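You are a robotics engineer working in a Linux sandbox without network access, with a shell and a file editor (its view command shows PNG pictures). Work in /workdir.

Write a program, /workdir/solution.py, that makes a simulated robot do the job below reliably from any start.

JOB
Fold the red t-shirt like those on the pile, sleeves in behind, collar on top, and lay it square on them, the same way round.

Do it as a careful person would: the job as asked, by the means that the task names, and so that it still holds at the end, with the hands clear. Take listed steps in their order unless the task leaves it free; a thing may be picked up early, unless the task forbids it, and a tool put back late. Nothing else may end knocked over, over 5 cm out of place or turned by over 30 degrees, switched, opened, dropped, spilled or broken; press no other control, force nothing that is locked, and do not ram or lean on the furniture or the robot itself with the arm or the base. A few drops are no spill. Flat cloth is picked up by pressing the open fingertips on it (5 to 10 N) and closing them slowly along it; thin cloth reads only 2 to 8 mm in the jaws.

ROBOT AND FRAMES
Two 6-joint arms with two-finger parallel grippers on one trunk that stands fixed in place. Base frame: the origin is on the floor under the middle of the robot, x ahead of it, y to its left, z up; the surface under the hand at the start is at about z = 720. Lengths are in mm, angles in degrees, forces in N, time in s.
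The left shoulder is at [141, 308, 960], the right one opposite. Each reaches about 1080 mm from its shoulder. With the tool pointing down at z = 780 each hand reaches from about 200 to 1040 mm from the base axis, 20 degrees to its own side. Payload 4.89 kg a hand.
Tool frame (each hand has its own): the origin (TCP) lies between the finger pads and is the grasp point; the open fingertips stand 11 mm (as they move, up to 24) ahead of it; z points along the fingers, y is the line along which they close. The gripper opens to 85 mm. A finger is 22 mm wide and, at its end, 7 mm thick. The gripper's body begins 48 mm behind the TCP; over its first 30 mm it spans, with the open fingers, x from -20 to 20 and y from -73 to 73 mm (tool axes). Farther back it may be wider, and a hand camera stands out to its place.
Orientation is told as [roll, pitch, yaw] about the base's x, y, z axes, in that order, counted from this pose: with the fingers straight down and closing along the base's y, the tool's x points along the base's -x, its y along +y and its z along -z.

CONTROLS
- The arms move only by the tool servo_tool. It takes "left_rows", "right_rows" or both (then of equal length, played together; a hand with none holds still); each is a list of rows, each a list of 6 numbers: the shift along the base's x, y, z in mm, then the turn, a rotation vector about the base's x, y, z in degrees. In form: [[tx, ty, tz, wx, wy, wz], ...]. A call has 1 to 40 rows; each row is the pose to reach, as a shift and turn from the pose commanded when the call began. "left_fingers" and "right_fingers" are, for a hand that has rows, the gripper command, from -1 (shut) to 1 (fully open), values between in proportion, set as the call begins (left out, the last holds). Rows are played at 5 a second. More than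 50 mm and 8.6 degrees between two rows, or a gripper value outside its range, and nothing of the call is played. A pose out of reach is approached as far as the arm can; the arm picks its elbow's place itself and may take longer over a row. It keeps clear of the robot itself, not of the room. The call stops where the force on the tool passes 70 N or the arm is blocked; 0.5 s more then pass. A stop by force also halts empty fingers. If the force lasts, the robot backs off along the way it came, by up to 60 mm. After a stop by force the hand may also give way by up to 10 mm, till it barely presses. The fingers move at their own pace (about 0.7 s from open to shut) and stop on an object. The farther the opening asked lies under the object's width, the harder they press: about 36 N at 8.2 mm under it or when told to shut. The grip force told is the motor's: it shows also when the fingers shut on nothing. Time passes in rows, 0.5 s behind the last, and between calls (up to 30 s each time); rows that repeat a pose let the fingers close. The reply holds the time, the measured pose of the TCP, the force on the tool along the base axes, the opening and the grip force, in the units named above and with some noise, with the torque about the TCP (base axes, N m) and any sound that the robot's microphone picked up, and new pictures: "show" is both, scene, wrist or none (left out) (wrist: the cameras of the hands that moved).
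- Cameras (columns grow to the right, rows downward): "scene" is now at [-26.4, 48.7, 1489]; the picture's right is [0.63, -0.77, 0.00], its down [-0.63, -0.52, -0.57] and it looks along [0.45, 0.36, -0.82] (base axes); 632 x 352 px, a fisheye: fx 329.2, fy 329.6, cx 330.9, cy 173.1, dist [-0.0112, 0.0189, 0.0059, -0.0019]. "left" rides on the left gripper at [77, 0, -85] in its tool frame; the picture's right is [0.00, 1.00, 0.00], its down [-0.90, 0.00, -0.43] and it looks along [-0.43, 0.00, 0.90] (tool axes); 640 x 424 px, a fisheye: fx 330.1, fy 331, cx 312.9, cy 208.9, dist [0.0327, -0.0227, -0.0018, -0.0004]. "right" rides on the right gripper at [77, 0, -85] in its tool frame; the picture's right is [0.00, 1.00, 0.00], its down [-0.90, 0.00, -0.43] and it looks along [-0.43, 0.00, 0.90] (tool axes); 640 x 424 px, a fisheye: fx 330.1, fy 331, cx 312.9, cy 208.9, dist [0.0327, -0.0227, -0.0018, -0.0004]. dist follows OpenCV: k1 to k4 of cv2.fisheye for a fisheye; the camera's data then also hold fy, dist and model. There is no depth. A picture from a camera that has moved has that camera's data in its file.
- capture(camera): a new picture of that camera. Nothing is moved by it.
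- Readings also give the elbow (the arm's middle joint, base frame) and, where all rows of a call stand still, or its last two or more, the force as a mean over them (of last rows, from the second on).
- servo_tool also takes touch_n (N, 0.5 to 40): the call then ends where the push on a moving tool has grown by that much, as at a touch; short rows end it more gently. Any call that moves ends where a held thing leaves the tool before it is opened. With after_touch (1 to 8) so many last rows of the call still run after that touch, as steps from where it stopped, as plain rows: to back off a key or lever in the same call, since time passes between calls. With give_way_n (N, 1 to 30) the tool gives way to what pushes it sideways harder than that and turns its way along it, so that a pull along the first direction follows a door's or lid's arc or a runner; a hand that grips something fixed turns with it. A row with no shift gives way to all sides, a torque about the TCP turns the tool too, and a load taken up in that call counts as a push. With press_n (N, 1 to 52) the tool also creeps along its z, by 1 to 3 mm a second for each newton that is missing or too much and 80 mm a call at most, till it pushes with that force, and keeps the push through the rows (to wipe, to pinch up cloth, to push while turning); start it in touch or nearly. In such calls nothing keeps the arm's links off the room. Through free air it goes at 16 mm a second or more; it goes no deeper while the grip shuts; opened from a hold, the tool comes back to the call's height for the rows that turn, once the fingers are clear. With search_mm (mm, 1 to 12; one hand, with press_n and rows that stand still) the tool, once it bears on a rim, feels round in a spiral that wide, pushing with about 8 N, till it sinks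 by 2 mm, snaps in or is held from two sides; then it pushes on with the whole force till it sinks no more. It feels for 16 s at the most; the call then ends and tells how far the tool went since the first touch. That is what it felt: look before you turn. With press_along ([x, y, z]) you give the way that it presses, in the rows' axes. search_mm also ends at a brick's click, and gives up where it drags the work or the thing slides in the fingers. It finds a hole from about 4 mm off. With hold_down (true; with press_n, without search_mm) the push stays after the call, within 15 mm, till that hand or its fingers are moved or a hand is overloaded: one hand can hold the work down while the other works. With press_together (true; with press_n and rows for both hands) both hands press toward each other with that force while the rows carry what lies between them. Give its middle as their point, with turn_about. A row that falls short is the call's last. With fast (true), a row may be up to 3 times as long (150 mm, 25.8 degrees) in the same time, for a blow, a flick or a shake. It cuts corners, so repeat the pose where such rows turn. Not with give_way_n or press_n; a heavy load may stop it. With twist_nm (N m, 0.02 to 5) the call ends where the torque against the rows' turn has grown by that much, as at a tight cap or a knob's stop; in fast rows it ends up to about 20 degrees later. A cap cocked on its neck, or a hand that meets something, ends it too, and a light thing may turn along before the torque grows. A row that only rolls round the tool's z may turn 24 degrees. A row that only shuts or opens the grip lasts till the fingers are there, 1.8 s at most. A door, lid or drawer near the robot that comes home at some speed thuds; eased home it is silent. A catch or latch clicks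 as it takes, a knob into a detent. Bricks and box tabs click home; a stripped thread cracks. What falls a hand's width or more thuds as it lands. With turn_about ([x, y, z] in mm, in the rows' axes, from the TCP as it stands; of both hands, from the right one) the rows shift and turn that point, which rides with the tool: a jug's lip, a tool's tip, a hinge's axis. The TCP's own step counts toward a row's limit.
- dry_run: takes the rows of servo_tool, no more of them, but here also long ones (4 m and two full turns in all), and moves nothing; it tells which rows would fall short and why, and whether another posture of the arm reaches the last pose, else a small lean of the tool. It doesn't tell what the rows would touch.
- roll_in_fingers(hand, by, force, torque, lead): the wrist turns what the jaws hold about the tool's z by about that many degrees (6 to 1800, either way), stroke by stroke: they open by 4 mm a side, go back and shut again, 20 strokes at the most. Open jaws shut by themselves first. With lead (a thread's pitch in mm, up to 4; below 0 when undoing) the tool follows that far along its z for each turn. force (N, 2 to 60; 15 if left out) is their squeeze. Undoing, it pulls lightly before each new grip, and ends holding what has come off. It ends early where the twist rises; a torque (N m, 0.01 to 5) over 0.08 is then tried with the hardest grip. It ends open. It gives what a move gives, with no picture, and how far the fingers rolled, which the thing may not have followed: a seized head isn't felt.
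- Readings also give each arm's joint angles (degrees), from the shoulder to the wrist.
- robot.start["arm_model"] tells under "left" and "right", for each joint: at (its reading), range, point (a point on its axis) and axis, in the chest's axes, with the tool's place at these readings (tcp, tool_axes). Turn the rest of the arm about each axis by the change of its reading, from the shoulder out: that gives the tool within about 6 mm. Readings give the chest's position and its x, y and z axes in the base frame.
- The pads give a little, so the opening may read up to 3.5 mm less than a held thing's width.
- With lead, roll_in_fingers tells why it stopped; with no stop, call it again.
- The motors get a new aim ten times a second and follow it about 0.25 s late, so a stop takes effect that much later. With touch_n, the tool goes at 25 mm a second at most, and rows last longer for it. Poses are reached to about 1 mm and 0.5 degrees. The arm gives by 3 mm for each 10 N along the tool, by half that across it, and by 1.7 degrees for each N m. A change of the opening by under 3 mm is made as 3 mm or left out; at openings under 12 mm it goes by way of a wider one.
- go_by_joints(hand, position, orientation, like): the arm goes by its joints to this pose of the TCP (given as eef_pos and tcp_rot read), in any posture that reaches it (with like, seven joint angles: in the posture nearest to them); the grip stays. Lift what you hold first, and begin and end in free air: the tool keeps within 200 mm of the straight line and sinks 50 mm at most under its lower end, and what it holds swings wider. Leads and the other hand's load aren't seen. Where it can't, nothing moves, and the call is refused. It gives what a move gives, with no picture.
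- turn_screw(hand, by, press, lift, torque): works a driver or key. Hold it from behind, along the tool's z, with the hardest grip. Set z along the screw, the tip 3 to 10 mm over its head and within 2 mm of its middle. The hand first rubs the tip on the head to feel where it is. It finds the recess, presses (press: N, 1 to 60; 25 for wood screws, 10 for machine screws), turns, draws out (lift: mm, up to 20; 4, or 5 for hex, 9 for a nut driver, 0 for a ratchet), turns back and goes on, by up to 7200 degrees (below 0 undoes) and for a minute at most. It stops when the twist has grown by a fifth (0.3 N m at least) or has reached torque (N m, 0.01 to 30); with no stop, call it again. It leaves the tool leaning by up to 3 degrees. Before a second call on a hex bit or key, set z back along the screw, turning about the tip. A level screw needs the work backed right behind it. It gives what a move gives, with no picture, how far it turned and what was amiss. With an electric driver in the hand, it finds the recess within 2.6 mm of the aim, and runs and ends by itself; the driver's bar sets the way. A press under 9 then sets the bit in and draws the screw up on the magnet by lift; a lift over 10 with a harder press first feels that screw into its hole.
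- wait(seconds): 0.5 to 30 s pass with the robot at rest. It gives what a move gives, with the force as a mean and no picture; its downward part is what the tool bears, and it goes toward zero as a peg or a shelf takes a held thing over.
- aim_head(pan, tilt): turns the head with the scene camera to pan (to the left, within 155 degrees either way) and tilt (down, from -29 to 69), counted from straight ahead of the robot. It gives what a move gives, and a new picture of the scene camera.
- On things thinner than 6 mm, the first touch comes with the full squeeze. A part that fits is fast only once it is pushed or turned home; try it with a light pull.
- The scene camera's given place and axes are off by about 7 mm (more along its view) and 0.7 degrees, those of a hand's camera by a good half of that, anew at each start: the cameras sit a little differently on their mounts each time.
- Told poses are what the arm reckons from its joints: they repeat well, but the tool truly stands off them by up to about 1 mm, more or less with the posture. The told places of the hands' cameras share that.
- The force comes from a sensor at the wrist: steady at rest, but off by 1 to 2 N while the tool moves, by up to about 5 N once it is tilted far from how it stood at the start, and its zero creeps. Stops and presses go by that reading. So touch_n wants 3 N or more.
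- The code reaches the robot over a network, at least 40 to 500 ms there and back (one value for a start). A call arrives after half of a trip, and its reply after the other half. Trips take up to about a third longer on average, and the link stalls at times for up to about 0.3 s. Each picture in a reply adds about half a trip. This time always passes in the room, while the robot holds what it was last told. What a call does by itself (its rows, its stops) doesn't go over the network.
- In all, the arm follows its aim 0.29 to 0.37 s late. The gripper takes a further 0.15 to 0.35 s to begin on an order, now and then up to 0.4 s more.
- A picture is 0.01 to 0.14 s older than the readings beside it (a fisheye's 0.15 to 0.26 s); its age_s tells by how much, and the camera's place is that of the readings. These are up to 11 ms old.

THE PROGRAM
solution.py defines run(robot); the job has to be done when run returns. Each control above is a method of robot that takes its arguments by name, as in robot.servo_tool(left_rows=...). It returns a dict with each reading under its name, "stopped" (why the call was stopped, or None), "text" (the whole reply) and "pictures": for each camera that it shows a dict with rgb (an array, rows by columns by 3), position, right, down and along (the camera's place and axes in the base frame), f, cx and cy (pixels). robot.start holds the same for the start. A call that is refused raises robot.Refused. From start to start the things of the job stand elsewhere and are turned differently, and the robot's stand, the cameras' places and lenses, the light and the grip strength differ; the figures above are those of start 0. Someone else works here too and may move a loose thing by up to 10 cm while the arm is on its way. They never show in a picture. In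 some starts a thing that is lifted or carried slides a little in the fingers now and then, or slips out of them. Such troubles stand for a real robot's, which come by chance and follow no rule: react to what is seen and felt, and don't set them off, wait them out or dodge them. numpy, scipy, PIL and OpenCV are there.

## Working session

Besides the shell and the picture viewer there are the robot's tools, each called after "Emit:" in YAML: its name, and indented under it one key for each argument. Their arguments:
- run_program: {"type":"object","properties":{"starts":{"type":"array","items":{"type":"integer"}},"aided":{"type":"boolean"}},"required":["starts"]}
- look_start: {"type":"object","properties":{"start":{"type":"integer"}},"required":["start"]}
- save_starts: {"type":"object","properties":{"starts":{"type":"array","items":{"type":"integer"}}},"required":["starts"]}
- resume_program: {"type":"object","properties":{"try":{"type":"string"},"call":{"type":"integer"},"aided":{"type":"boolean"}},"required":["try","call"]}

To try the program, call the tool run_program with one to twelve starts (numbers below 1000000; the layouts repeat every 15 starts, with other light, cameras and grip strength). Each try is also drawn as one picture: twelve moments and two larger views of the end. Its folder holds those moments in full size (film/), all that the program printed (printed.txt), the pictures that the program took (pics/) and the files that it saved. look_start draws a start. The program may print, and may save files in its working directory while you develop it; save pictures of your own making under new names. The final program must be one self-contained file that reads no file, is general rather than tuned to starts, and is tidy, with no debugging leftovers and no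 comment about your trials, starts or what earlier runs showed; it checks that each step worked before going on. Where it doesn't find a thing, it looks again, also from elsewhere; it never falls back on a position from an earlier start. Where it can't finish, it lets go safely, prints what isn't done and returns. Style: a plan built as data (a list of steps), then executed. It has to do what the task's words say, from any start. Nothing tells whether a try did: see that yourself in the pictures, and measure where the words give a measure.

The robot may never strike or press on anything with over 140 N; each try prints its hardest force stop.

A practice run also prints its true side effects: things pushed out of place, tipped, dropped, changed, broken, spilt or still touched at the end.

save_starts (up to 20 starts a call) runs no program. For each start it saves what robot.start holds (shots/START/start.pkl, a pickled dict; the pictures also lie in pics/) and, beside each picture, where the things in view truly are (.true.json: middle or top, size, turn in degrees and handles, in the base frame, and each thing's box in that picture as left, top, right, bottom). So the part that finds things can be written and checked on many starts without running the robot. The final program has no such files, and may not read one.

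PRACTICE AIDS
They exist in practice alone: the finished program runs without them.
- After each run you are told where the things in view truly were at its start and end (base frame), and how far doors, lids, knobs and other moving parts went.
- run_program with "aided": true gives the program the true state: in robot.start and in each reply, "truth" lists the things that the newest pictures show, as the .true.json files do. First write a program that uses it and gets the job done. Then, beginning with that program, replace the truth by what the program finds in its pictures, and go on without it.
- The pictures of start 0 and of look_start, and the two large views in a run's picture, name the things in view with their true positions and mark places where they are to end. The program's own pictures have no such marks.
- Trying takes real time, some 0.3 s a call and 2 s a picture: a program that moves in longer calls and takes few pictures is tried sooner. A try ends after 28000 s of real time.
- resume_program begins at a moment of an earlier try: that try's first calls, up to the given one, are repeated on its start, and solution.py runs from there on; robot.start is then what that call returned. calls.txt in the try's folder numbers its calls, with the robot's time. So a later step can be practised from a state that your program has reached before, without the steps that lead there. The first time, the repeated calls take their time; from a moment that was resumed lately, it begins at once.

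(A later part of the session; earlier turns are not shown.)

```bash
cd /workdir && ls && wc -l src/* dev/* && cat src/10_head.py src/20_arm.py src/30_motion.py
```

```text
dev
pics
runs
shots
solution.py
src
start0
view
   108 src/10_head.py
   121 src/20_arm.py
   108 src/30_motion.py
   123 src/40_vision.py
   158 src/45_shapes.py
   167 src/50_eyes.py
   188 src/60_handling.py
   139 src/70_job.py
    64 dev/base.py
    20 dev/build.py
    31 dev/cam.py
    13 dev/e1.py
    43 dev/e2.py
   154 dev/e3.py
    18 dev/m1.py
    17 dev/m2.py
    22 dev/m3.py
   103 dev/mock.py
    15 dev/mont.py
    24 dev/obs.py
    19 dev/r1.py
    60 dev/rec.py
    11 dev/seq.py
    13 dev/sheet.py
     8 dev/shots.py
    15 dev/sv.py
    17 dev/t1.py
    19 dev/v1.py
    10 dev/v2.py
    14 dev/v3.py
    10 dev/v4.py
    19 dev/x1.py
  1851 total
"""Fold a crumpled red t-shirt and lay it square on the pile of folded ones.

Lengths are in mm and angles in degrees, in the robot's base frame. A hand's pose is
[x, y, z, yaw, lean x, lean y]: the lean is how far, and which way, the fingers point off the vertical.
"""
import itertools

import cv2
import numpy as np
from scipy import ndimage, optimize
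from scipy.spatial import cKDTree
from scipy.spatial.transform import Rotation

HANDS = ("left", "right")
TABLE = 720.0            # about the height of the work surface
WALL_TOP = 1100.0        # whatever stands round the mat is taken to be this high
PLATE_FRONT = 170.0      # the plate that carries the arms ends here ...
PLATE_SIDE = 580.0       # ... and here,
PLATE_TOP = 800.0        # and is this high
LOOK_Z = 1220.0          # the hands look down from this height
HOVER_Z = 850.0          # and travel no lower than this
OPEN = 85.0


class Trouble(Exception):
    """A step did not work out."""


def other(hand):
    return HANDS[hand == "left"]


# ---------------------------------------------------------------- geometry

def norm(v):
    return np.linalg.norm(v, axis=-1)


def unit(v):
    v = np.asarray(v, float)
    return v / (norm(v)[..., None] + 1e-9)


def heading(angle):
    a = np.radians(angle)
    return np.stack([np.cos(a), np.sin(a)], -1)


def bearing(v):
    v = np.asarray(v)
    return np.degrees(np.arctan2(v[..., 1], v[..., 0]))


def left_of(v):
    v = np.asarray(v)
    return np.stack([-v[..., 1], v[..., 0]], -1)


def dot(a, b):
    return (np.asarray(a) * b).sum(-1)


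def wrap(angle, period=360.0):
    return (angle + period / 2) % period - period / 2


def pose(xy, z, yaw, lean=(0.0, 0.0)):
    """A pose, or an array of them if any argument is an array."""
    xy, lean = np.asarray(xy, float), np.asarray(lean, float)
    return np.stack(np.broadcast_arrays(xy[..., 0], xy[..., 1], z, yaw, lean[..., 0], lean[..., 1]), -1)


def raised(p, z):
    return pose(p[..., :2], z, p[..., 3], p[..., 4:])


def tool_axes(p):
    """The tool's x, y and z at a pose, as the columns of a matrix."""
    q = np.reshape(p, (-1, 6))
    lean = Rotation.from_rotvec(np.c_[q[:, 5], -q[:, 4], np.zeros(len(q))], degrees=True)
    turn = lean * Rotation.from_euler("z", q[:, 3:4], degrees=True)
    return (turn.as_matrix() * [-1, 1, -1]).reshape(np.shape(p)[:-1] + (3, 3))


def tips_of(p):
    """Where the shut fingertips are at a pose."""
    return p[..., :3] + fingertip_reach(0.0) * tool_axes(p)[..., 2]


def with_tips_at(xy, z, yaw, lean=(0.0, 0.0)):
    p = pose(xy, z, yaw, lean)
    p[..., :3] += p[..., :3] - tips_of(p)
    return p


def pose_from_reading(position, angles, yaw_near):
    turn = Rotation.from_euler("xyz", angles, degrees=True)
    down = turn.apply([0, 0, -1])
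    lean = unit(down[:2]) * np.degrees(np.arccos(np.clip(-down[2], -1, 1)))
    upright = Rotation.from_rotvec([lean[1], -lean[0], 0], degrees=True).inv() * turn
    yaw = bearing(upright.apply([1, 0, 0]))
    return pose(position[:2], position[2], yaw_near + wrap(yaw - yaw_near), lean)


def fingertip_reach(opening):
    """How far the fingertips stand ahead of the TCP."""
    return 24.0 - 13.0 * (opening / OPEN) ** 2


# ---------------------------------------------------------------- arms

class Arm:
    """Where an arm's parts are for a given hand pose, in the elbow-up posture."""

    HAND_BALLS = np.array([[0, 0, 0, 22], [0, 38, -55, 32], [0, -38, -55, 32], [0, 0, -110, 45],
                           [77, 0, -95, 35], [0, 0, -175, 45], [0, 0, -255, 55]], float)
    RADII = np.r_[HAND_BALLS[:, 3], 58, 58, 48, 48, 55, 70, 70, 62, 62, 80]

    def __init__(self, model, chest):
        at = np.array(model["point"], float)
        self.base = at[0] + chest
        self.side = np.sign(at[0, 1])
        axis = np.array(model["axis"][1], float)
        self.offset = abs((at[5] - at[0]) @ axis)
        in_plane = at - np.outer(at @ axis, axis)
        self.upper, self.fore = norm(in_plane[3] - in_plane[1]), norm(in_plane[4] - in_plane[3])
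        self.wrist = norm(at[6] - at[5]) / np.sqrt(2)
        self.tool = self.wrist + norm(np.array(model["tcp"]) - at[6])

    def azimuth(self, xy):
        """The direction of the arm's plane with the wrist over this place."""
        v = np.asarray(xy) - self.base[:2]
        return bearing(v) + self.side * np.degrees(np.arcsin(self.offset / np.maximum(norm(v), self.offset)))

    def balls(self, p):
        """The middles of balls that cover hand and arm, and the room left before the arm's limits."""
        axes = tool_axes(p)
        hand = p[..., None, :3] + self.HAND_BALLS[:, :3] @ np.swapaxes(axes, -1, -2)
        along = axes[..., 2]
        knuckle = p[..., :3] - self.tool * along
        azimuth = self.azimuth(knuckle[..., :2])
        flat = np.zeros(azimuth.shape + (1,))
        out = np.concatenate([heading(azimuth), flat], -1)
        across = np.concatenate([heading(azimuth + 90), flat], -1)
        link = unit(np.cross(along, across))
        inner = knuckle - self.wrist * link
        outer = inner + self.side * self.offset * across
        u, h = dot(outer - self.base, out), outer[..., 2] - self.base[2]
        span = np.hypot(u, h)
        rise = np.arctan2(h, u) + np.arccos(np.clip((self.upper ** 2 + span ** 2 - self.fore ** 2)
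                                                    / (2 * self.upper * span + 1e-9), -1, 1))
        elbow = self.base + self.upper * (out * np.cos(rise)[..., None] + np.sin(rise)[..., None] * [0, 0, 1])
        beside = -self.side * self.offset * across
        arm = np.stack([inner, outer] + [outer + (elbow - outer) * s for s in (0.25, 0.5, 0.75, 1.0)]
                       + [self.base + beside + (elbow - self.base) * s for s in (1.0, 0.67, 0.33, 0.0)], -2)
        roll = np.degrees(np.arctan2(dot(np.cross(link, axes[..., 0]), along), -dot(link, axes[..., 0])))
        rough = p[..., 3] - azimuth
        roll = rough + wrap(roll - rough)
        room = np.minimum.reduce([self.upper + self.fore - 15 - span, span - 150, u - 90, 3 * (168 - abs(roll)),
                                  3 * (68 - np.degrees(np.arcsin(np.minimum(abs(dot(along, across)), 1))))])
        return np.concatenate([hand, arm], -2), room

    def leaning_to_reach(self, p):
        """The pose with the hand leaning about its fingertips as far as it takes to bring it within reach."""
        p = np.array(p, float)
        outward, tips = unit(p[..., :2] - self.base[:2]), tips_of(p)
        for _ in range(18):
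            _, room = self.balls(p)
            short = (room < 12) & (norm(p[..., :2] - self.base[:2]) > 450) & (norm(p[..., 4:]) < 60)
            if not short.any():
                break
            p[..., 4:] += 4 * outward * short[..., None]
            p[..., :3] += tips - tips_of(p)
        return p


class Room:
    """The mat, what stands round it and the pile on it: how much room they leave for hands and cloth."""

    def __init__(self, arms):
        self.arms = arms
        self.normals, self.limits = np.zeros((0, 2)), np.zeros(0)
        self.middle = np.array([600.0, 0.0])
        self.mat = self.pile = None
        self.pile_top = TABLE

    def set_mat(self, mat):
        self.mat, self.middle, corners = mat, mat.origin, mat.corners()
        self.normals = unit((corners + np.roll(corners, 1, 0)) / 2 - self.middle)
        self.limits = dot(self.normals, corners)

    def for_cloth(self, xy):
        """The distance from a place to the nearest thing that cloth should not lie on."""
        room = np.minimum((self.limits - xy @ self.normals.T).min(-1), xy[..., 0] - PLATE_FRONT)
        return room if self.pile is None else np.minimum(room, self.pile.distance(xy) - 25)

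    def floor(self, xy):
        """The highest thing that open fingers may meet at this place."""
        return self.pile_top if self.pile is not None and self.pile.distance(xy) < 65 else TABLE

    def _round_arm(self, balls):
        walls = self.limits > 0
        above = balls[..., 2] - WALL_TOP
        inside = (self.limits[walls] - balls[..., :2] @ self.normals[walls].T).min(-1, initial=1e3)
        plate = np.maximum.reduce([balls[..., 0] - PLATE_FRONT, abs(balls[..., 1]) - PLATE_SIDE,
                                   balls[..., 2] - PLATE_TOP])
        room = (np.minimum(np.maximum(inside, above), plate) - Arm.RADII)[..., :10].min(-1)
        table = (balls[..., 1:, 2] - Arm.RADII[1:]).min(-1) - TABLE
        return np.minimum(room, 4 * table)

    def for_hands(self, poses):
        """The least room that these hands' poses leave, to the arms' limits, the walls and each other."""
        found = [self.arms[hand].balls(p) for hand, p in poses.items()]
        room = np.inf
        for balls, reach in found:
            room = np.minimum(room, np.minimum(reach, self._round_arm(balls)))
        if len(found) == 2:
            gaps = norm(found[0][0][..., :, None, :] - found[1][0][..., None, :, :]) - Arm.RADII[:, None] - Arm.RADII
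            room = np.minimum(room, gaps.min((-1, -2)) - 10)
        return room

    def places(self, step=40.0, turn=15.0):
        """Places on the free part of the mat, each with every direction."""
        ticks = np.arange(-640.0, 641.0, step)
        xy = self.middle + np.stack(np.meshgrid(ticks, ticks), -1).reshape(-1, 2)
        xy = xy[self.for_cloth(xy) > 100]
        angles = np.arange(-180.0, 180.0, turn)
        return np.repeat(xy, len(angles), 0), np.tile(angles, len(xy))


# ---------------------------------------------------------------- motion

class Hands:
    """Moves the two hands through poses and keeps their latest readings."""

    def __init__(self, robot):
        self.robot, self.reading = robot, robot.start
        chest = np.array(robot.start["chest position"], float)
        self.arms = {hand: Arm(robot.start["arm_model"][hand], chest) for hand in HANDS}
        self.room = Room(self.arms)
        self.at = {hand: self.measured(hand) for hand in HANDS}

    def measured(self, hand):
        joints = self.reading[hand + "_joint angles"]
        return pose_from_reading(self.reading[hand + "_eef_pos"], self.reading[hand + "_tcp_rot"],
                                 self.arms[hand].side * (joints[6] - joints[0]))

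    def opening(self, hand):
        return self.reading[hand + "_gripper_width"]

    def force(self, hand):
        return np.array(self.reading[hand + "_force"])

    def rows(self, paths, speed, spin=42.0):
        """Poses at five a second along the paths, which have equally many waypoints."""
        ways = {hand: np.vstack([self.at[hand], path]) for hand, path in paths.items()}
        legs = np.stack([np.diff(way, axis=0) for way in ways.values()])
        turns = np.hypot(legs[..., 3], norm(legs[..., 4:]))
        times = np.maximum(norm(legs[..., :3]) / speed, turns / spin).max(0) * 5
        times = np.r_[0, np.cumsum(np.where(times < 0.01, 1.0, times))]
        ticks = np.linspace(0, times[-1], int(np.ceil(times[-1] - 1e-6)) + 1)[1:]
        return {hand: np.stack([np.interp(ticks, times, part) for part in way.T], -1) for hand, way in ways.items()}

    def move(self, paths, speed=240.0, spin=42.0, grips=None, show=None, **options):
        """Move along waypoints. Tells whether the move went to its end."""
        return self.play(self.rows(paths, speed, spin), grips, show, **options)

    def play(self, rows, grips=None, show=None, **options):
        count, first = len(next(iter(rows.values()))), 0
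        while first < count:
            turned = np.max([abs(way[first:first + 40, 3] - self.at[hand][3]) for hand, way in rows.items()], 0)
            last = first + int(np.sum(np.maximum.accumulate(turned) < 160))
            call = dict(options, show=show) if show and last == count else dict(options)
            for hand, way in rows.items():
                part, origin = way[first:last], self.at[hand]
                turn = Rotation.from_matrix(tool_axes(part) @ tool_axes(origin).T).as_rotvec(degrees=True)
                call[hand + "_rows"] = np.c_[part[:, :3] - origin[:3], turn].round(3).tolist()
            for hand, opening in (grips or {}).items():
                call[hand + "_fingers"] = 2 * opening / OPEN - 1
            self.reading, grips = self.robot.servo_tool(**call), None
            astray = False
            for hand, way in rows.items():
                off = self.measured(hand) - way[last - 1]
                lost = norm(off[:3]) > 15 or norm(off[3:]) > 5
                pressed = "press_n" in options
                self.at[hand] = self.measured(hand) if lost or pressed or self.reading["stopped"] else way[last - 1]
                astray |= lost and not pressed
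            if astray or self.reading["stopped"]:
                return False
            first = last
        return True

    def grip(self, grips, **options):
        self.move({hand: [self.at[hand]] for hand in grips}, grips=grips, **options)

    def rest_pose(self, hand):
        arm = self.arms[hand]
        azimuth = bearing(self.room.middle - arm.base[:2]) + 45 * arm.side
        return pose(arm.base[:2] + 430 * heading(azimuth), LOOK_Z, azimuth)

    def swing(self, hand, start, goal, floor):
        """Waypoints from one pose to another: up to the floor, round the arm's base and down."""
        arm = self.arms[hand]
        ends = [raised(p, max(p[2], floor)) for p in (start, goal)]
        share = np.linspace(0, 1, 7)
        way = ends[0] + np.outer(share, ends[1] - ends[0])
        radial = np.array([p[:2] - arm.base[:2] for p in ends])
        way[:, :2] = arm.base[:2] + (np.interp(share, (0, 1), norm(radial))[:, None]
                                     * heading(np.interp(share, (0, 1), bearing(radial))))
        way[1:-1] = arm.leaning_to_reach(way[1:-1])
        return np.vstack([way, goal])

    def travel(self, goals, grips=None, show=None):
        """Bring empty hands to poses, by the first of several routes that keeps them clear."""
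        rest = {hand: self.rest_pose(hand) for hand in HANDS}
        routes = [[goals]]
        if len(goals) == 2:
            routes += [[{hand: goals[hand]} for hand in order] for order in (HANDS, HANDS[::-1])]
            routes += [[{b: rest[b]}, {a: goals[a]}, {b: goals[b]}] for a, b in (HANDS, HANDS[::-1])]
        routes += [[rest, goals]]
        best = None
        for route, floor in itertools.product(routes, (HOVER_Z, 1000.0)):
            at, legs, room = dict(self.at), [], np.inf
            for stage in route:
                legs.append({hand: self.swing(hand, at[hand], goal, floor) for hand, goal in stage.items()})
                room = min(room, self.room.for_hands({**at, **legs[-1]})[:-1].min())
                at.update(stage)
            if best is None or room > best[0] + 3:
                best = room, legs
            if room > 5:
                break
        for leg in best[1]:
            opening = {hand: width for hand, width in (grips or {}).items() if hand in leg}
            if not self.move(leg, speed=400, spin=80, grips=opening, show=show if leg is best[1][-1] else None,
                             fast=True):
                raise Trouble("an arm did not get where it was sent")
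```

```bash
cd /workdir && cat src/40_vision.py src/45_shapes.py
```

```text
# ---------------------------------------------------------------- pictures

def box_corners(x, y, z):
    return np.array(list(itertools.product(x, y, z)), float)


class Picture:
    """A fisheye picture and the camera that took it."""

    GRIPPER = [box_corners((-14, 14), (s * 37, s * 58), (-30, 16)) for s in (1, -1)] \
        + [box_corners((-20, 20), (s * 28, s * 76), (-60, -20)) for s in (1, -1)] \
        + [box_corners((-22, 22), (-80, 80), (-80, -52))]

    def __init__(self, data, hand_pose=None):
        self.rgb = np.asarray(data["rgb"])
        self.origin = np.array(data["position"], float)
        self.axes = np.array([data["right"], data["down"], data["along"]], float)
        self.focal = np.array([data["f"], data.get("fy", data["f"])])
        self.centre = np.array([data["cx"], data["cy"]])
        self.dist = np.r_[np.array(data.get("dist", np.zeros(4)))[::-1], 1.0]
        self.clear = np.zeros(self.rgb.shape[:2], np.uint8)
        cv2.circle(self.clear, tuple(self.centre.astype(int)), int(self.focal[0]), 1, -1)
        self.clear[[0, -1]] = self.clear[:, [0, -1]] = 0
        if hand_pose is not None:
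            for box in self.GRIPPER:
                shadow = self.project(hand_pose[:3] + box @ tool_axes(hand_pose).T)
                cv2.fillConvexPoly(self.clear, cv2.convexHull(shadow.astype(np.int32)), 0)

    def _bent(self, angle):
        return angle * np.polyval(self.dist, angle ** 2)

    def project(self, points):
        v = (points - self.origin) @ self.axes.T
        radius = norm(v[..., :2]) + 1e-9
        angle = np.minimum(np.arctan2(radius, v[..., 2]), 1.45)
        return self.centre + self.focal * v[..., :2] * (self._bent(angle) / radius)[..., None]

    def rays(self, pixels):
        q = (pixels - self.centre) / self.focal
        angle = bent = norm(q)
        for _ in range(6):
            angle = angle + bent - self._bent(angle)
        return np.concatenate([unit(q) * np.sin(angle)[..., None], np.cos(angle)[..., None]], -1) @ self.axes

    def on_plane(self, pixels, z):
        rays = self.rays(pixels)
        return self.origin[:2] + rays[..., :2] * ((z - self.origin[2]) / rays[..., 2:])


class TopView:
    """Pictures laid out on a level plane, rows along x and columns along y; earlier pictures lie on top."""

    def __init__(self, pictures, middle, half, z, cell):
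        self.cell, self.origin = cell, np.asarray(middle, float) - half
        ticks = np.arange(0, 2 * half, cell)
        points = np.stack(np.meshgrid(ticks + self.origin[0], ticks + self.origin[1], [z], indexing="ij"), -1)[:, :, 0]
        self.rgb = np.zeros(points.shape, np.uint8)
        self.seen = np.zeros(points.shape[:2], bool)
        for picture in pictures:
            pixels = picture.project(points).astype(np.float32)
            fresh = (cv2.remap(picture.clear, pixels, None, cv2.INTER_NEAREST) > 0) & ~self.seen
            self.rgb[fresh] = cv2.remap(picture.rgb, pixels, None, cv2.INTER_LINEAR)[fresh]
            self.seen |= fresh
        self.colours, self.grid = Colours(self.rgb), points[..., :2]

    def place(self, cells):
        return self.origin + self.cell * np.asarray(cells, float)

    def cells(self, places):
        return (np.asarray(places) - self.origin) / self.cell

    def points(self, mask):
        return self.place(np.argwhere(mask))

    def sample(self, values, places):
        cells = np.moveaxis(self.cells(places), -1, 0)
        return ndimage.map_coordinates(values, cells, output=float, order=1, mode="nearest")

    def cut_off(self, mask):
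        """The places where a patch runs out of sight."""
        return self.points(mask & ndimage.binary_dilation(~self.seen, iterations=3, border_value=1))

    def outline(self, mask):
        contours, _ = cv2.findContours(mask.astype(np.uint8), cv2.RETR_EXTERNAL, cv2.CHAIN_APPROX_NONE)
        ring = self.place(max(contours, key=len)[:, 0, ::-1])
        ring = ndimage.gaussian_filter1d(ring, 1.5, axis=0, mode="wrap")
        if dot(left_of(ring), np.roll(ring, -1, 0)).sum() < 0:
            ring = ring[::-1]
        return Outline(resampled(np.vstack([ring, ring[:1]]), Outline.STEP)[:-1])


def resampled(line, step):
    length = np.r_[0, np.cumsum(norm(np.diff(line, axis=0)))]
    ticks = np.linspace(0, length[-1], max(int(round(length[-1] / step)), 1) + 1)
    return np.stack([np.interp(ticks, length, part) for part in line.T], -1)


class Colours:
    """Sorts the cells of a view by colour, relative to how the mat looks in it."""

    def __init__(self, rgb):
        smooth = cv2.GaussianBlur(rgb.astype(np.float32) / 255, (0, 0), 0.8)
        self.hue, self.saturation, self.value = hue, saturation, value = np.moveaxis(
            cv2.cvtColor(smooth, cv2.COLOR_RGB2HSV), -1, 0)
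        self.red = (abs(wrap(hue + 3)) < 19) & (saturation > 0.28) & (value > 0.08)
        blue = (abs(hue - 214) < 19) & (saturation > 0.2) & (value > 0.08)
        mat_hue, mat_saturation = (np.median(hue[blue]), np.percentile(saturation[blue], 70)) if blue.any() else (210, 0.5)
        self.mat = (abs(hue - mat_hue) < 12) & (saturation > 0.68 * mat_saturation) & (value > 0.08)
        self.dyed = (abs(wrap(hue - mat_hue)) > 13) & (saturation > 0.3) & (value > 0.15) & ~self.red


def largest_patch(mask, cleaning=1):
    labels, count = ndimage.label(ndimage.binary_opening(mask, iterations=cleaning))
    if count == 0:
        return labels > 0
    return labels == 1 + np.argmax(np.bincount(labels.ravel())[1:])


def hull_of(mask):
    hull = np.zeros(mask.shape, np.uint8)
    cv2.fillConvexPoly(hull, cv2.convexHull(cv2.findNonZero(mask.astype(np.uint8))), 1)
    return hull > 0


# ---------------------------------------------------------------- shapes

class Frame:
    """A place on the table with a direction: `along` runs that way and `across` to its left."""

    def __init__(self, origin, forward):
        self.origin, self.forward = np.asarray(origin, float), np.asarray(forward, float)

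    def local(self, xy):
        return np.stack([dot(xy - self.origin, self.forward), dot(xy - self.origin, left_of(self.forward))], -1)

    def at(self, along, across=0.0):
        along, across = np.asarray(along)[..., None], np.asarray(across)[..., None]
        return self.origin + along * self.forward + across * left_of(self.forward)


class Rectangle(Frame):
    def __init__(self, middle, forward, length, width):
        super().__init__(middle, forward)
        self.size = np.array([length, width])

    def distance(self, xy):
        outside = abs(self.local(xy)) - self.size / 2
        return norm(np.maximum(outside, 0)) + np.minimum(outside.max(-1), 0)

    def corners(self):
        return self.at(*(self.size / 2 * [[1, 1], [-1, 1], [-1, -1], [1, -1]]).T)

    def facing(self, direction):
        """The same rectangle, with the side that lies most nearly that way as its front."""
        turns = int(np.round(wrap(bearing(direction) - bearing(self.forward)) / 90))
        return Rectangle(self.origin, heading(bearing(self.forward) + 90 * turns), *np.roll(self.size, turns))

    @staticmethod
    def fitted(ring):
        """The rectangle that most of an outline runs along."""
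        middle, size, angle = cv2.minAreaRect(ring.astype(np.float32))
        fit = np.r_[middle, angle, size]
        for slack in (12.0, 3.0):
            fit = optimize.least_squares(lambda q: Rectangle(q[:2], heading(q[2]), *q[3:]).distance(ring), fit,
                                         loss="cauchy", f_scale=slack).x
        return Rectangle(fit[:2], heading(fit[2]), *fit[3:])

    def reaching(self, ring):
        """The same rectangle with its front moved to the foremost point of an outline."""
        back, front = -self.size[0] / 2, self.local(ring)[:, 0].max()
        return Rectangle(self.at((back + front) / 2), self.forward, front - back, self.size[1])


def folded_shape(ring):
    """The rectangle round a folded shirt, whose front is the side with the hollow of the neck."""
    box = Rectangle.fitted(ring)
    sides = [box.facing(heading(bearing(box.forward) + turn)) for turn in (0, 90, 180, 270)]

    def hollow(side):
        along, across = side.local(ring).T
        near, share = along > side.size[0] / 4, abs(across) / side.size[1]
        return along[near & (share > 0.2) & (share < 0.36)].max(initial=0) - along[near & (share < 0.08)].max(initial=0)

    return max(sides, key=hollow).reaching(ring)


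class Outline:
    """A closed, counter-clockwise line of points STEP apart."""

    STEP = 4.0

    def __init__(self, ring):
        self.ring, self.tree = ring, cKDTree(ring)
        self.outward = -left_of(unit(np.roll(ring, -2, 0) - np.roll(ring, 2, 0)))
        self.before = bearing(np.roll(ring, 2, 0) - np.roll(ring, 10, 0))
        self.after = bearing(np.roll(ring, -10, 0) - np.roll(ring, -2, 0))
        self.turn = wrap(bearing(np.roll(ring, -7, 0) - ring) - bearing(ring - np.roll(ring, 7, 0)))
        self.corners = np.flatnonzero((self.turn > 35) & (self.turn == ndimage.maximum_filter1d(self.turn, 11, mode="wrap")))

    def nearest(self, xy):
        return self.ring[self.tree.query(xy)[1]]

    def farthest(self, direction):
        return self.ring[np.argmax(self.ring @ direction)]


class Pattern:
    """The outline of the shirt lying flat, in a frame that runs from the middle of the hem to the collar."""

    HEM, ARMPIT, CUFF, TIP, HORN, NAPE = np.array([(0, 160), (262, 160), (238, 203), (320, 250), (428, 54), (412, 0)], float)

    def __init__(self):
        half = [("hem", (0, 0), self.HEM), ("side", self.HEM, self.ARMPIT - (40, 0)),
                ("cuff", self.CUFF, self.TIP), ("shoulder", self.TIP, self.HORN), ("neck", self.HORN, self.NAPE)]
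        points, outward, parts = [], [], []
        for (name, start, end), side in itertools.product(half, (1, -1)):
            line = resampled(np.array([start, end], float), 9.0)
            points.append((line[1:] + line[:-1]) / 2 * (1, side))
            outward += [left_of(unit(line[-1] - line[0])) * (1, side)] * len(points[-1])
            parts += [(name, side)] * len(points[-1])
        self.points, self.outward, self.parts = np.vstack(points), np.array(outward), parts

    def chosen(self, names, sides=(1, -1)):
        return np.array([name in names and side in sides for name, side in self.parts])

    def _agreement(self, outline, origins, angles, use):
        frames = Frame(origins[:, None], heading(angles)[:, None])
        points = frames.at(*self.points[use].T)
        outward = frames.at(*self.outward[use].T) - frames.origin
        distance, index = outline.tree.query(points)
        facing = np.clip((dot(outward, outline.outward[index]) - 0.6) / 0.25, 0, 1)
        return points, outward, dot(outline.ring[index] - points, outward), distance, facing

    def agreement(self, outline, frame, use, slack=8.0):
        """Which share of these parts of the pattern runs along the outline."""
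        *_, distance, facing = self._agreement(outline, frame.origin[None], bearing(frame.forward)[None], use)
        return float(np.mean(facing * np.exp(-(distance / slack) ** 4)))

    def match(self, outline, anchors, use, stray):
        """Lay parts of the pattern on the outline, trying each anchor on each corner. Gives the best frame and score."""
        origins, angles = [], []
        for (anchor, before, after), corner in itertools.product(anchors, outline.corners):
            for angle in (outline.before[corner] - bearing(anchor - before), outline.after[corner] - bearing(after - anchor)):
                origins.append(outline.ring[corner] - Frame((0, 0), heading(angle)).at(*anchor))
                angles.append(angle)
        if not angles:
            return Frame(outline.ring[0], (1, 0)), 0.0
        origins, angles = np.array(origins), np.array(angles)
        for slack in (25, 20, 15, 12, 9, 7, 7):
            points, outward, off, distance, facing = self._agreement(outline, origins, angles, use)
            weight = facing * np.exp(-(distance / slack) ** 2)
            effect = np.dstack([outward, dot(left_of(points - origins[:, None]), outward) / 200])
            normal = np.einsum("hn,hni,hnj->hij", weight, effect, effect) + 0.3 * np.eye(3)
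            step = np.linalg.solve(normal, np.einsum("hn,hni,hn->hi", weight, effect, off)[..., None])[..., 0]
            origins, angles = origins + step[:, :2], angles + np.degrees(step[:, 2] / 200)
        *_, distance, facing = self._agreement(outline, origins, angles, use)
        scores = np.mean(facing * np.exp(-(distance / 8.0) ** 4), 1)
        along, across = np.moveaxis(Frame(origins[:, None], heading(angles)[:, None]).local(outline.ring), -1, 0)
        scores -= np.mean(stray(along, across), 1)
        best = np.argmax(scores)
        return Frame(origins[best], heading(angles[best])), float(scores[best])

    @staticmethod
    def _anchor(corner, toward_hem, toward_neck, side):
        corner, before, after = (np.array(p) * (1, side) for p in (corner, toward_neck, toward_hem))
        return (corner, before, after) if side > 0 else (corner, after, before)

    def find_hem(self, outline):
        anchors = [self._anchor(self.HEM, (0, 0), self.ARMPIT, side) for side in (1, -1)]
        return self.match(outline, anchors, self.chosen(("hem", "side")),
                          lambda along, across: 2 * ((along < -20) | (along < 170) & (abs(across) > self.HEM[1] + 25)))

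    def find_sleeve(self, outline):
        """The frame, score and side of the sleeve that best shows with its shoulder and the neck."""
        found = []
        for side in (1, -1):
            use = self.chosen(("cuff", "shoulder"), (side,)) | self.chosen(("neck",))
            anchors = [self._anchor(self.TIP, self.CUFF, self.HORN, side), self._anchor(self.CUFF, self.ARMPIT, self.TIP, side)]
            found.append(self.match(outline, anchors, use, lambda along, across: along > self.HORN[0] + 30) + (side,))
        return max(found, key=lambda match: match[1])
```

```bash
cd /workdir && cat src/50_eyes.py src/60_handling.py
```

```text
# ---------------------------------------------------------------- looking

class Shirt:
    """The red shirt as a view from above shows it."""

    def __init__(self, view):
        colours, self.view = view.colours, view
        red = largest_patch(colours.red)
        if red.sum() * view.cell ** 2 < 8000:
            raise Trouble("the red shirt is not in sight")
        pale = (colours.saturation < 0.24) | (abs(colours.hue - 45) < 20)
        printed = pale & hull_of(red) & (colours.value > 0.9 * np.median(colours.value[red]))
        printed = ndimage.binary_opening(printed, iterations=2)
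        self.mask = ndimage.binary_fill_holes(largest_patch(red | ndimage.binary_dilation(printed)))
        self.points, self.outline = view.points(self.mask), view.outline(self.mask)
        self.area = len(self.points) * view.cell ** 2
        self.print_area = (printed & self.mask).sum() * view.cell ** 2
        self.middle = (self.points.min(0) + self.points.max(0)) / 2

    def inside(self, tip, by=18.0):
        """A place just inside a tip of the outline, and the way that the tip points."""
        out = unit(tip - self.points[norm(self.points - tip) < 45].mean(0))
        return tip - by * out, out

    def bulk(self, tip):
        """Which share of the ground round a tip is covered: little where a thin corner sticks out."""
        return np.sum(norm(self.points - tip) < 55) * self.view.cell ** 2 / (np.pi * 55 ** 2)


class Eyes:
    """Takes pictures with the hands' cameras and finds things in them."""

    def __init__(self, hands):
        self.hands, self.room = hands, hands.room
        start = hands.reading["pictures"]
        self.mount = {hand: (start[hand]["position"] - hands.at[hand][:3]) @ tool_axes(hands.at[hand])
                      for hand in HANDS}
        self.error = {hand: np.zeros(2) for hand in HANDS}

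    def picture(self, hand):
        at = self.hands.at[hand]
        picture = Picture(self.hands.robot.capture(camera=hand)["pictures"][hand], at)
        picture.origin[:2] -= self.error[hand] @ [heading(at[3]), heading(at[3] + 90)]
        return picture

    def pose_with_camera_at(self, hand, xy, z, yaw, lean=(0.0, 0.0)):
        p = pose(xy, z, yaw, lean)
        p[:2] -= (tool_axes(p) @ self.mount[hand])[:2]
        return p

    def within_reach(self, hand, xy, reach=560.0):
        base = self.hands.arms[hand].base[:2]
        return base + unit(xy - base) * np.clip(norm(xy - base), 300, reach)

    def look_pose(self, hand, target, forward, aside=0.0, z=LOOK_Z):
        """A pose that has the target in the middle of the part of the picture that the fingers leave free."""
        height = z + 85 - TABLE
        camera = self.within_reach(hand, target - 0.2 * height * forward + aside * left_of(forward),
                                   560 + 0.8 * (LOOK_Z - z))
        slant = unit(target - camera) * np.degrees(np.arctan2(norm(target - camera), height))
        p = self.pose_with_camera_at(hand, camera, z, bearing(forward), slant - 17 * forward)
        return self.hands.arms[hand].leaning_to_reach(p)

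    def look(self, target):
        """A picture of a place from either hand; the one from more nearly above comes first."""
        forward = unit(target)
        options = [{hand: self.look_pose(hand, target, forward, apart * self.hands.arms[hand].side) for hand in HANDS}
                   for apart in (120, 160, 210, 280, 360)]
        goals = max(options, key=lambda option: min(self.room.for_hands(option), 5))
        self.hands.travel(goals, grips=dict.fromkeys(HANDS, OPEN))
        return sorted(map(self.picture, HANDS), key=lambda picture: norm(picture.origin[:2] - target))

    def look_closely(self, target, hand, forward=None, z=1130.0):
        """One picture from nearer by, with the other hand out of the way."""
        forward = unit(target - self.hands.arms[hand].base[:2]) if forward is None else forward
        self.hands.travel({hand: self.look_pose(hand, target, forward, z=z), other(hand): self.hands.rest_pose(other(hand))},
                          grips=dict.fromkeys(HANDS, OPEN))
        return self.picture(hand)

    def look_round(self):
        """Pictures of the whole work surface."""
        pictures = []
        for back, turn in ((0, 0), (35, 0), (0, -45)):
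            goals = {hand: self.hands.rest_pose(hand) for hand in HANDS}
            for hand, goal in goals.items():
                goal[2:] += [-2 * back, turn * self.hands.arms[hand].side, *(-back * heading(goal[3]))]
            self.hands.travel(goals, grips=dict.fromkeys(HANDS, OPEN))
            pictures += map(self.picture, HANDS)
        return pictures

    def spot_shirt(self, pictures):
        """Roughly where the shirt is: the largest red patch that lies on or against the mat."""
        view = TopView(pictures, self.room.middle, 900, TABLE, 4.0)
        near_mat = ndimage.distance_transform_edt(~largest_patch(view.colours.mat, 2)) * view.cell < 150
        points = view.points(largest_patch(view.colours.red & near_mat))
        return points.mean(0) if len(points) * view.cell ** 2 > 3000 else None

    def shirt(self, near, z=TABLE + 4):
        """The whole shirt from above. Looks again if it isn't where expected or is cut off."""
        for _ in range(4):
            pictures = self.look(near)
            try:
                shirt = Shirt(TopView(pictures, near, 480, z, 2.0))
            except Trouble:
                found = self.spot_shirt(pictures + self.look_round())
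                near = self.room.middle if found is None else found
                continue
            if norm(shirt.middle - near) > 90:
                near = shirt.middle
                continue
            cut = shirt.view.cut_off(shirt.mask)
            if len(cut):
                shirt = Shirt(TopView(pictures + self.look((cut.mean(0) + near) / 2), shirt.middle, 480, z, 2.0))
            return shirt
        raise Trouble("the red shirt is not in sight")

    def mat(self, pictures):
        """The rectangle that most pictures show as mat."""
        votes = 0
        for picture in pictures:
            view = TopView([picture], self.room.middle, 1000, TABLE, 4.0)
            counts = view.seen & (norm(view.grid - picture.origin[:2]) < 850) & (view.grid[..., 0] > PLATE_FRONT - 20)
            votes = votes + counts * np.where(view.colours.mat, 1.0, -0.7)
        patch = largest_patch(votes > 0, 4)
        if patch.sum() * view.cell ** 2 < 3e5:
            raise Trouble("the mat is not in sight")
        return Rectangle.fitted(view.outline(patch).ring)

    def top_of_pile(self, pictures, near, half, z, cell):
        """The view, and the patch of it that the uppermost folded shirt fills."""
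        view = TopView(pictures, near, half, z, cell)
        dyed = view.colours.dyed & (self.room.mat.distance(view.grid) < 15)
        patch = largest_patch(dyed, int(16 / cell))
        if patch.sum() * cell ** 2 < 8000:
            raise Trouble("the pile is not in sight")
        alike = abs(wrap(view.colours.hue - np.median(view.colours.hue[patch]))) < 30
        return view, ndimage.binary_fill_holes(largest_patch(dyed & alike, 2))

    def pile(self, near, hand):
        """The uppermost folded shirt, with its collar to the front."""
        for _ in range(4):
            picture = self.look_closely(near, hand)
            view, patch = self.top_of_pile([picture], near, 320, self.room.pile_top - 6, 1.5)
            ring = view.outline(patch).ring
            if len(view.cut_off(patch)) or norm(ring.mean(0) - near) > 60:
                near = ring.mean(0)
                continue
            return folded_shape(ring)
        raise Trouble("the pile is not wholly in sight")

    def calibrate(self, hand, landmark):
        """Find by how much a camera misplaces things: turned about itself, it has to see the shirt stay put."""
        camera = self.within_reach(hand, landmark - 170 * unit(landmark - self.hands.arms[hand].base[:2]), 580)
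        yaws = bearing(landmark - camera) + np.array([-45.0, 45.0])
        found = []
        for yaw in yaws:
            self.hands.travel({hand: self.pose_with_camera_at(hand, camera, LOOK_Z, yaw),
                               other(hand): self.hands.rest_pose(other(hand))})
            view = TopView([self.picture(hand)], landmark, 300, TABLE, 1.5)
            found.append(view.points(largest_patch(view.colours.red)))
        if min(map(len, found)) > 1000 and abs(len(found[0]) / len(found[1]) - 1) < 0.04:
            turns = [np.array([heading(yaw), heading(yaw + 90)]).T for yaw in yaws]
            error = np.linalg.solve(turns[0] - turns[1], found[0].mean(0) - found[1].mean(0))
            if norm(error) < 16:
                self.error[hand] += error


# ---------------------------------------------------------------- handling cloth

class Handling:
    """Pinches cloth up, drapes it and lets go of it."""

    PINCH = 40.0     # the opening at which the fingers are set on cloth

    def __init__(self, hands):
        self.hands, self.room, self.arms = hands, hands.room, hands.arms

    def either_way(self, hand, path):
        """A path as it is for the two ways round that a hand can hold the same thing."""
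        azimuth = self.arms[hand].azimuth(path[0, :2])
        nearer = azimuth + wrap(path[0, 3] - azimuth, 180)
        return [path + [0, 0, 0, yaw - path[0, 3], 0, 0] for yaw in (nearer, nearer - np.copysign(180, nearer - azimuth))]

    def share_out(self, *paths, lean=True):
        """Give each path to the hand, and the way round, that leaves the most room. Gives that room too."""
        best = None
        for hands in itertools.permutations(HANDS, len(paths)):
            for ways in itertools.product(*map(self.either_way, hands, paths)):
                given = {hand: self.arms[hand].leaning_to_reach(way) if lean else way for hand, way in zip(hands, ways)}
                room = self.room.for_hands(given).min()
                awkward = sum(0.03 * abs(way[0, 3] - self.arms[hand].azimuth(way[0, :2])) + 0.002 * norm(way[0, :2] - self.arms[hand].base[:2])
                              + 1.5 * norm(given[hand][0, 4:] - way[0, 4:]) for hand, way in zip(hands, ways))
                if best is None or min(room, 35) - awkward > best[0]:
                    best = min(room, 35) - awkward, given, room
        return best[1:]

    def pinch(self, poses, shirt, opening=PINCH):
        """Press the open fingertips on the cloth and shut them. Gives what each pair of jaws reads."""
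        hands = self.hands
        floors = {hand: self.room.floor(p[:2]) + fingertip_reach(opening) for hand, p in poses.items()}
        hands.travel({hand: raised(poses[hand], floors[hand] + 70) if hand in poses else hands.rest_pose(hand) for hand in HANDS},
                     grips=dict.fromkeys(poses, opening))
        self.check_unmoved(poses, shirt)
        hands.move({hand: [raised(p, floors[hand] + 24)] for hand, p in poses.items()})
        lowest = TABLE + fingertip_reach(opening)
        for hand, p in poses.items():
            hands.move({hand: [raised(p, lowest - 4)]}, speed=25, touch_n=6)
        hands.move({hand: [raised(hands.at[hand], max(hands.at[hand][2], lowest + 3))] for hand in poses},
                   grips=dict.fromkeys(poses, 0.0))
        if hands.reading["stopped"]:
            hands.grip(dict.fromkeys(poses, 0.0))
        held = {hand: hands.opening(hand) for hand in poses}
        if min(held.values()) < 1.0:
            raise Trouble("the fingers shut on nothing")
        return held

    def check_unmoved(self, poses, shirt):
        pass

    def carry(self, paths, speed=220.0, **options):
        if self.room.for_hands({hand: np.array(path) for hand, path in paths.items()}).min() < -25:
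            raise Trouble("there is no room for this move")
        if not self.hands.move(paths, speed, **options):
            raise Trouble("a move with the shirt was stopped")

    def let_go(self, directions, opening=45.0, sweep=40.0):
        """Open the fingers and brush them out over the edge that they held, which flattens it."""
        paths = {}
        for hand, direction in directions.items():
            at = self.hands.at[hand]
            out = at + np.r_[sweep * direction, 0, 0, 0, 0]
            paths[hand] = [at] * 4 + [out, raised(out, out[2] + 90)]
        self.hands.move(paths, speed=160, grips=dict.fromkeys(paths, opening))

    def lay_out(self, shirt, tip):
        """Lift the shirt by one tip and draw it out on the mat. Gives the way that it was drawn."""
        room, (grip, out) = self.room, shirt.inside(tip, 20)
        end, angle = room.places()
        way = heading(angle)
        cloth = np.min([room.for_cloth(end - back * way) - wide
                        for back, wide in ((0, 60), (150, 120), (300, 140), (450, 120), (580, 50))], 0)
        end, angle, way, cloth = (part[cloth > min(cloth.max() - 30, -10)] for part in (end, angle, way, cloth))
        best = None
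        for hand, arm in self.arms.items():
            yaw = arm.azimuth(end) + wrap(angle - arm.azimuth(end), 180)
            last, high = pose(end, TABLE + 32, yaw), arm.leaning_to_reach(pose(end - 540 * way, TABLE + 540, yaw))
            tail = end - 430 * way
            rooms = np.min([cloth, room.for_hands({hand: last}), room.for_hands({hand: high}) + 30,
                            room.for_hands({other(hand): pose(tail, TABLE + 24, self.arms[other(hand)].azimuth(tail))})], 0)
            for (first,) in self.either_way(hand, pose([grip], TABLE + 24, bearing(out))):
                first = arm.leaning_to_reach(first)
                score = (np.minimum(rooms, min(room.for_hands({hand: first}), 40)) - 0.02 * norm(high[:, :2] - grip)
                         - 0.03 * abs(yaw - first[3]) - 0.1 * norm(high[:, 4:]) - 2 * norm(first[4:]))
                i = np.argmax(score)
                if best is None or score[i] > best[0]:
                    best = score[i], hand, first, high[i], last[i], way[i]
        _, hand, first, high, last, way = best
        if room.for_hands({hand: first}) < -10:
            raise Trouble("no hand gets at this tip")
        self.pinch({hand: first}, shirt, 45)
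        low = last + np.r_[-70 * way, 18, 0, 0, 0]
        down = self.arms[hand].leaning_to_reach(high + np.outer(np.linspace(0, 1, 5)[1:], low - high))
        self.carry({hand: np.vstack([self.hands.swing(hand, raised(self.hands.at[hand], 900), high, 0), high, high, down, last])}, 240)
        self.let_go({hand: way})
        return Frame(last[:2], -way)

    def spread(self, shirt, grips, span, drop, flip=None, wanted=None):
        """Lift the shirt by two places, pull it taut between them and draw it out on the mat.

        `span` is about how far apart they will be and `drop` how far the shirt hangs. `flip` says whether
        it is to be turned over, and `wanted` rates frames in which it could come to lie. Gives that frame.
        """
        hands, room = self.hands, self.room
        given, clear = self.share_out(*[pose([xy], TABLE + 24, yaw) for xy, yaw in grips])
        if clear < -5:
            raise Trouble("the hands don't get at both places")
        first = {hand: given[hand][0] for hand in HANDS}
        between = first["left"][:2] - first["right"][:2]
        start, line, gap = first["right"][:2] + between / 2, bearing(between), norm(between)
        line = 90 + wrap(line - 90)

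        def pair(middle, z, angle, width):
            return {hand: arm.leaning_to_reach(pose(middle + arm.side * width / 2 * heading(angle), z, first[hand][3] + angle - line))
                    for hand, arm in self.arms.items()}

        def through(*pairs):
            return {hand: [poses[hand] for poses in pairs] for hand in HANDS}

        run, top = drop + 70, TABLE + drop + 60
        lying = np.sign(dot(shirt.points.mean(0) - start, heading(line - 90)))
        best = None
        for sense in (1, -1) if flip is None else (lying if flip else -lying,):
            end, angle = room.places()
            end, angle = end[abs(angle - 90) < 100], angle[abs(angle - 90) < 100]
            frame = Frame(end, -sense * heading(angle - 90))
            cloth = np.min([room.for_cloth(frame.at(back, wide * side)) for side in (-1, 0, 1)
                            for back, wide in ((0, span / 2), (drop / 3, 200), (drop * 0.7, 250), (drop, 200), (run, 130))], 0)
            keep = cloth > min(cloth.max() - 30, 0)
            frame, angle, cloth = Frame(end[keep], frame.forward[keep]), angle[keep], cloth[keep]
            low, high = pair(frame.at(-40), TABLE + 24, angle, span), pair(frame.at(run), top, angle, span)
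            rooms = [cloth, room.for_hands(low), room.for_hands(high) + 30, room.for_hands(pair(frame.at(run), top, angle, gap)) + 30]
            if wanted:
                rooms.append(wanted(frame))
            score = (np.minimum(np.min(rooms, 0), 40) - 0.03 * abs(angle - 90) - 0.02 * abs(angle - line) - 0.01 * norm(frame.at(run) - start)
                     - sum(0.1 * norm(high[hand][:, 4:]) + 0.4 * np.maximum(norm(high[hand][:, 4:]) - 25, 0) + 2 * norm(low[hand][:, 4:]) for hand in HANDS))
            i = np.argmax(score)
            if best is None or score[i] > best[0]:
                best = score[i], Frame(frame.origin[i], frame.forward[i]), angle[i]
        _, frame, angle = best

        self.pinch(first, shirt)
        above, width = frame.at(run), gap - 10
        self.carry(through(pair(start, HOVER_Z, line, width),
                           *[pair(start + (above - start) * share, np.interp(share, (0, 0.7), (HOVER_Z, top)), line + (angle - line) * share, width)
                             for share in (0.25, 0.5, 0.75, 1.0)]), 240)
        hands.move({hand: [hands.at[hand] + np.r_[arm.side * heading(angle) * max(span + 50 - width, 30) / 2, 0, 0, 0, 0]]
                    for hand, arm in self.arms.items()}, speed=50, touch_n=3.5)
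        width = norm(tips_of(hands.at["left"]) - tips_of(hands.at["right"])) - 16
        way = [pair(frame.at(run + (60 - run) * share), top + (TABLE + 50 - top) * share, angle, width)
               for share in (0, 0.25, 0.5, 0.75, 1.0)] + [pair(frame.origin, TABLE + 30, angle, width)]
        for part in ((0, 1), (1, 2), (2, 3), (3, 6)) if VAR.get('show') else ((0, 6),):
            self.carry(through(*way[part[0]:part[1]]), show=VAR.get('show'))
        self.let_go(dict.fromkeys(HANDS, -frame.forward))
        return frame, width

    def turn_over(self, shirt, grips, ends, heights, resting, tilt, opening=PINCH, draw=0.0):
        """Fold: carry pinched places in arcs of these heights to their ends, which lie `resting` over the mat."""
        share = np.linspace(0, 1, 11)
        for lean in tilt * np.array([1.0, 0.8, 0.6, 0.3, 0.0]):
            paths = []
            for (grip, yaw), end, height in zip(grips, ends, heights):
                xy = grip + np.outer((1 - np.cos(np.pi * share)) / 2, end - grip)
                z = TABLE + 3 + (resting - 3) * share + (height - resting / 2) * np.sin(np.pi * share)
                paths.append(with_tips_at(xy, z, yaw, np.outer(share, -lean * unit(end - grip))))
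            if self.share_out(*paths, lean=False)[1] > 8:
                break
        given, clear = self.share_out(*paths)
        if clear < -5:
            raise Trouble("the hands don't get at this fold")
        self.pinch({hand: path[0] for hand, path in given.items()}, shirt, opening)
        self.carry({hand: path[1:] for hand, path in given.items()}, 140, show=VAR.get('show'))
        self.let_go({hand: unit(path[-1, :2] - path[0, :2]) for hand, path in given.items()}, opening=opening + 8, sweep=30)

    def brush(self, strokes, height):
        """Stroke the shut fingertips from start to end, this high over the mat."""
        paths = [with_tips_at([start, start, end, end], TABLE + np.array([60, height, height, 60]), bearing(end - start) + 90)
                 for start, end in strokes]
        given, clear = self.share_out(*paths)
        if clear < -5:
            raise Trouble("the hands don't get at this stroke")
        self.hands.travel({hand: given[hand][0] if hand in given else self.hands.rest_pose(hand) for hand in HANDS},
                          grips=dict.fromkeys(given, 14.0))
        self.carry({hand: path[1:] for hand, path in given.items()}, 110)
```

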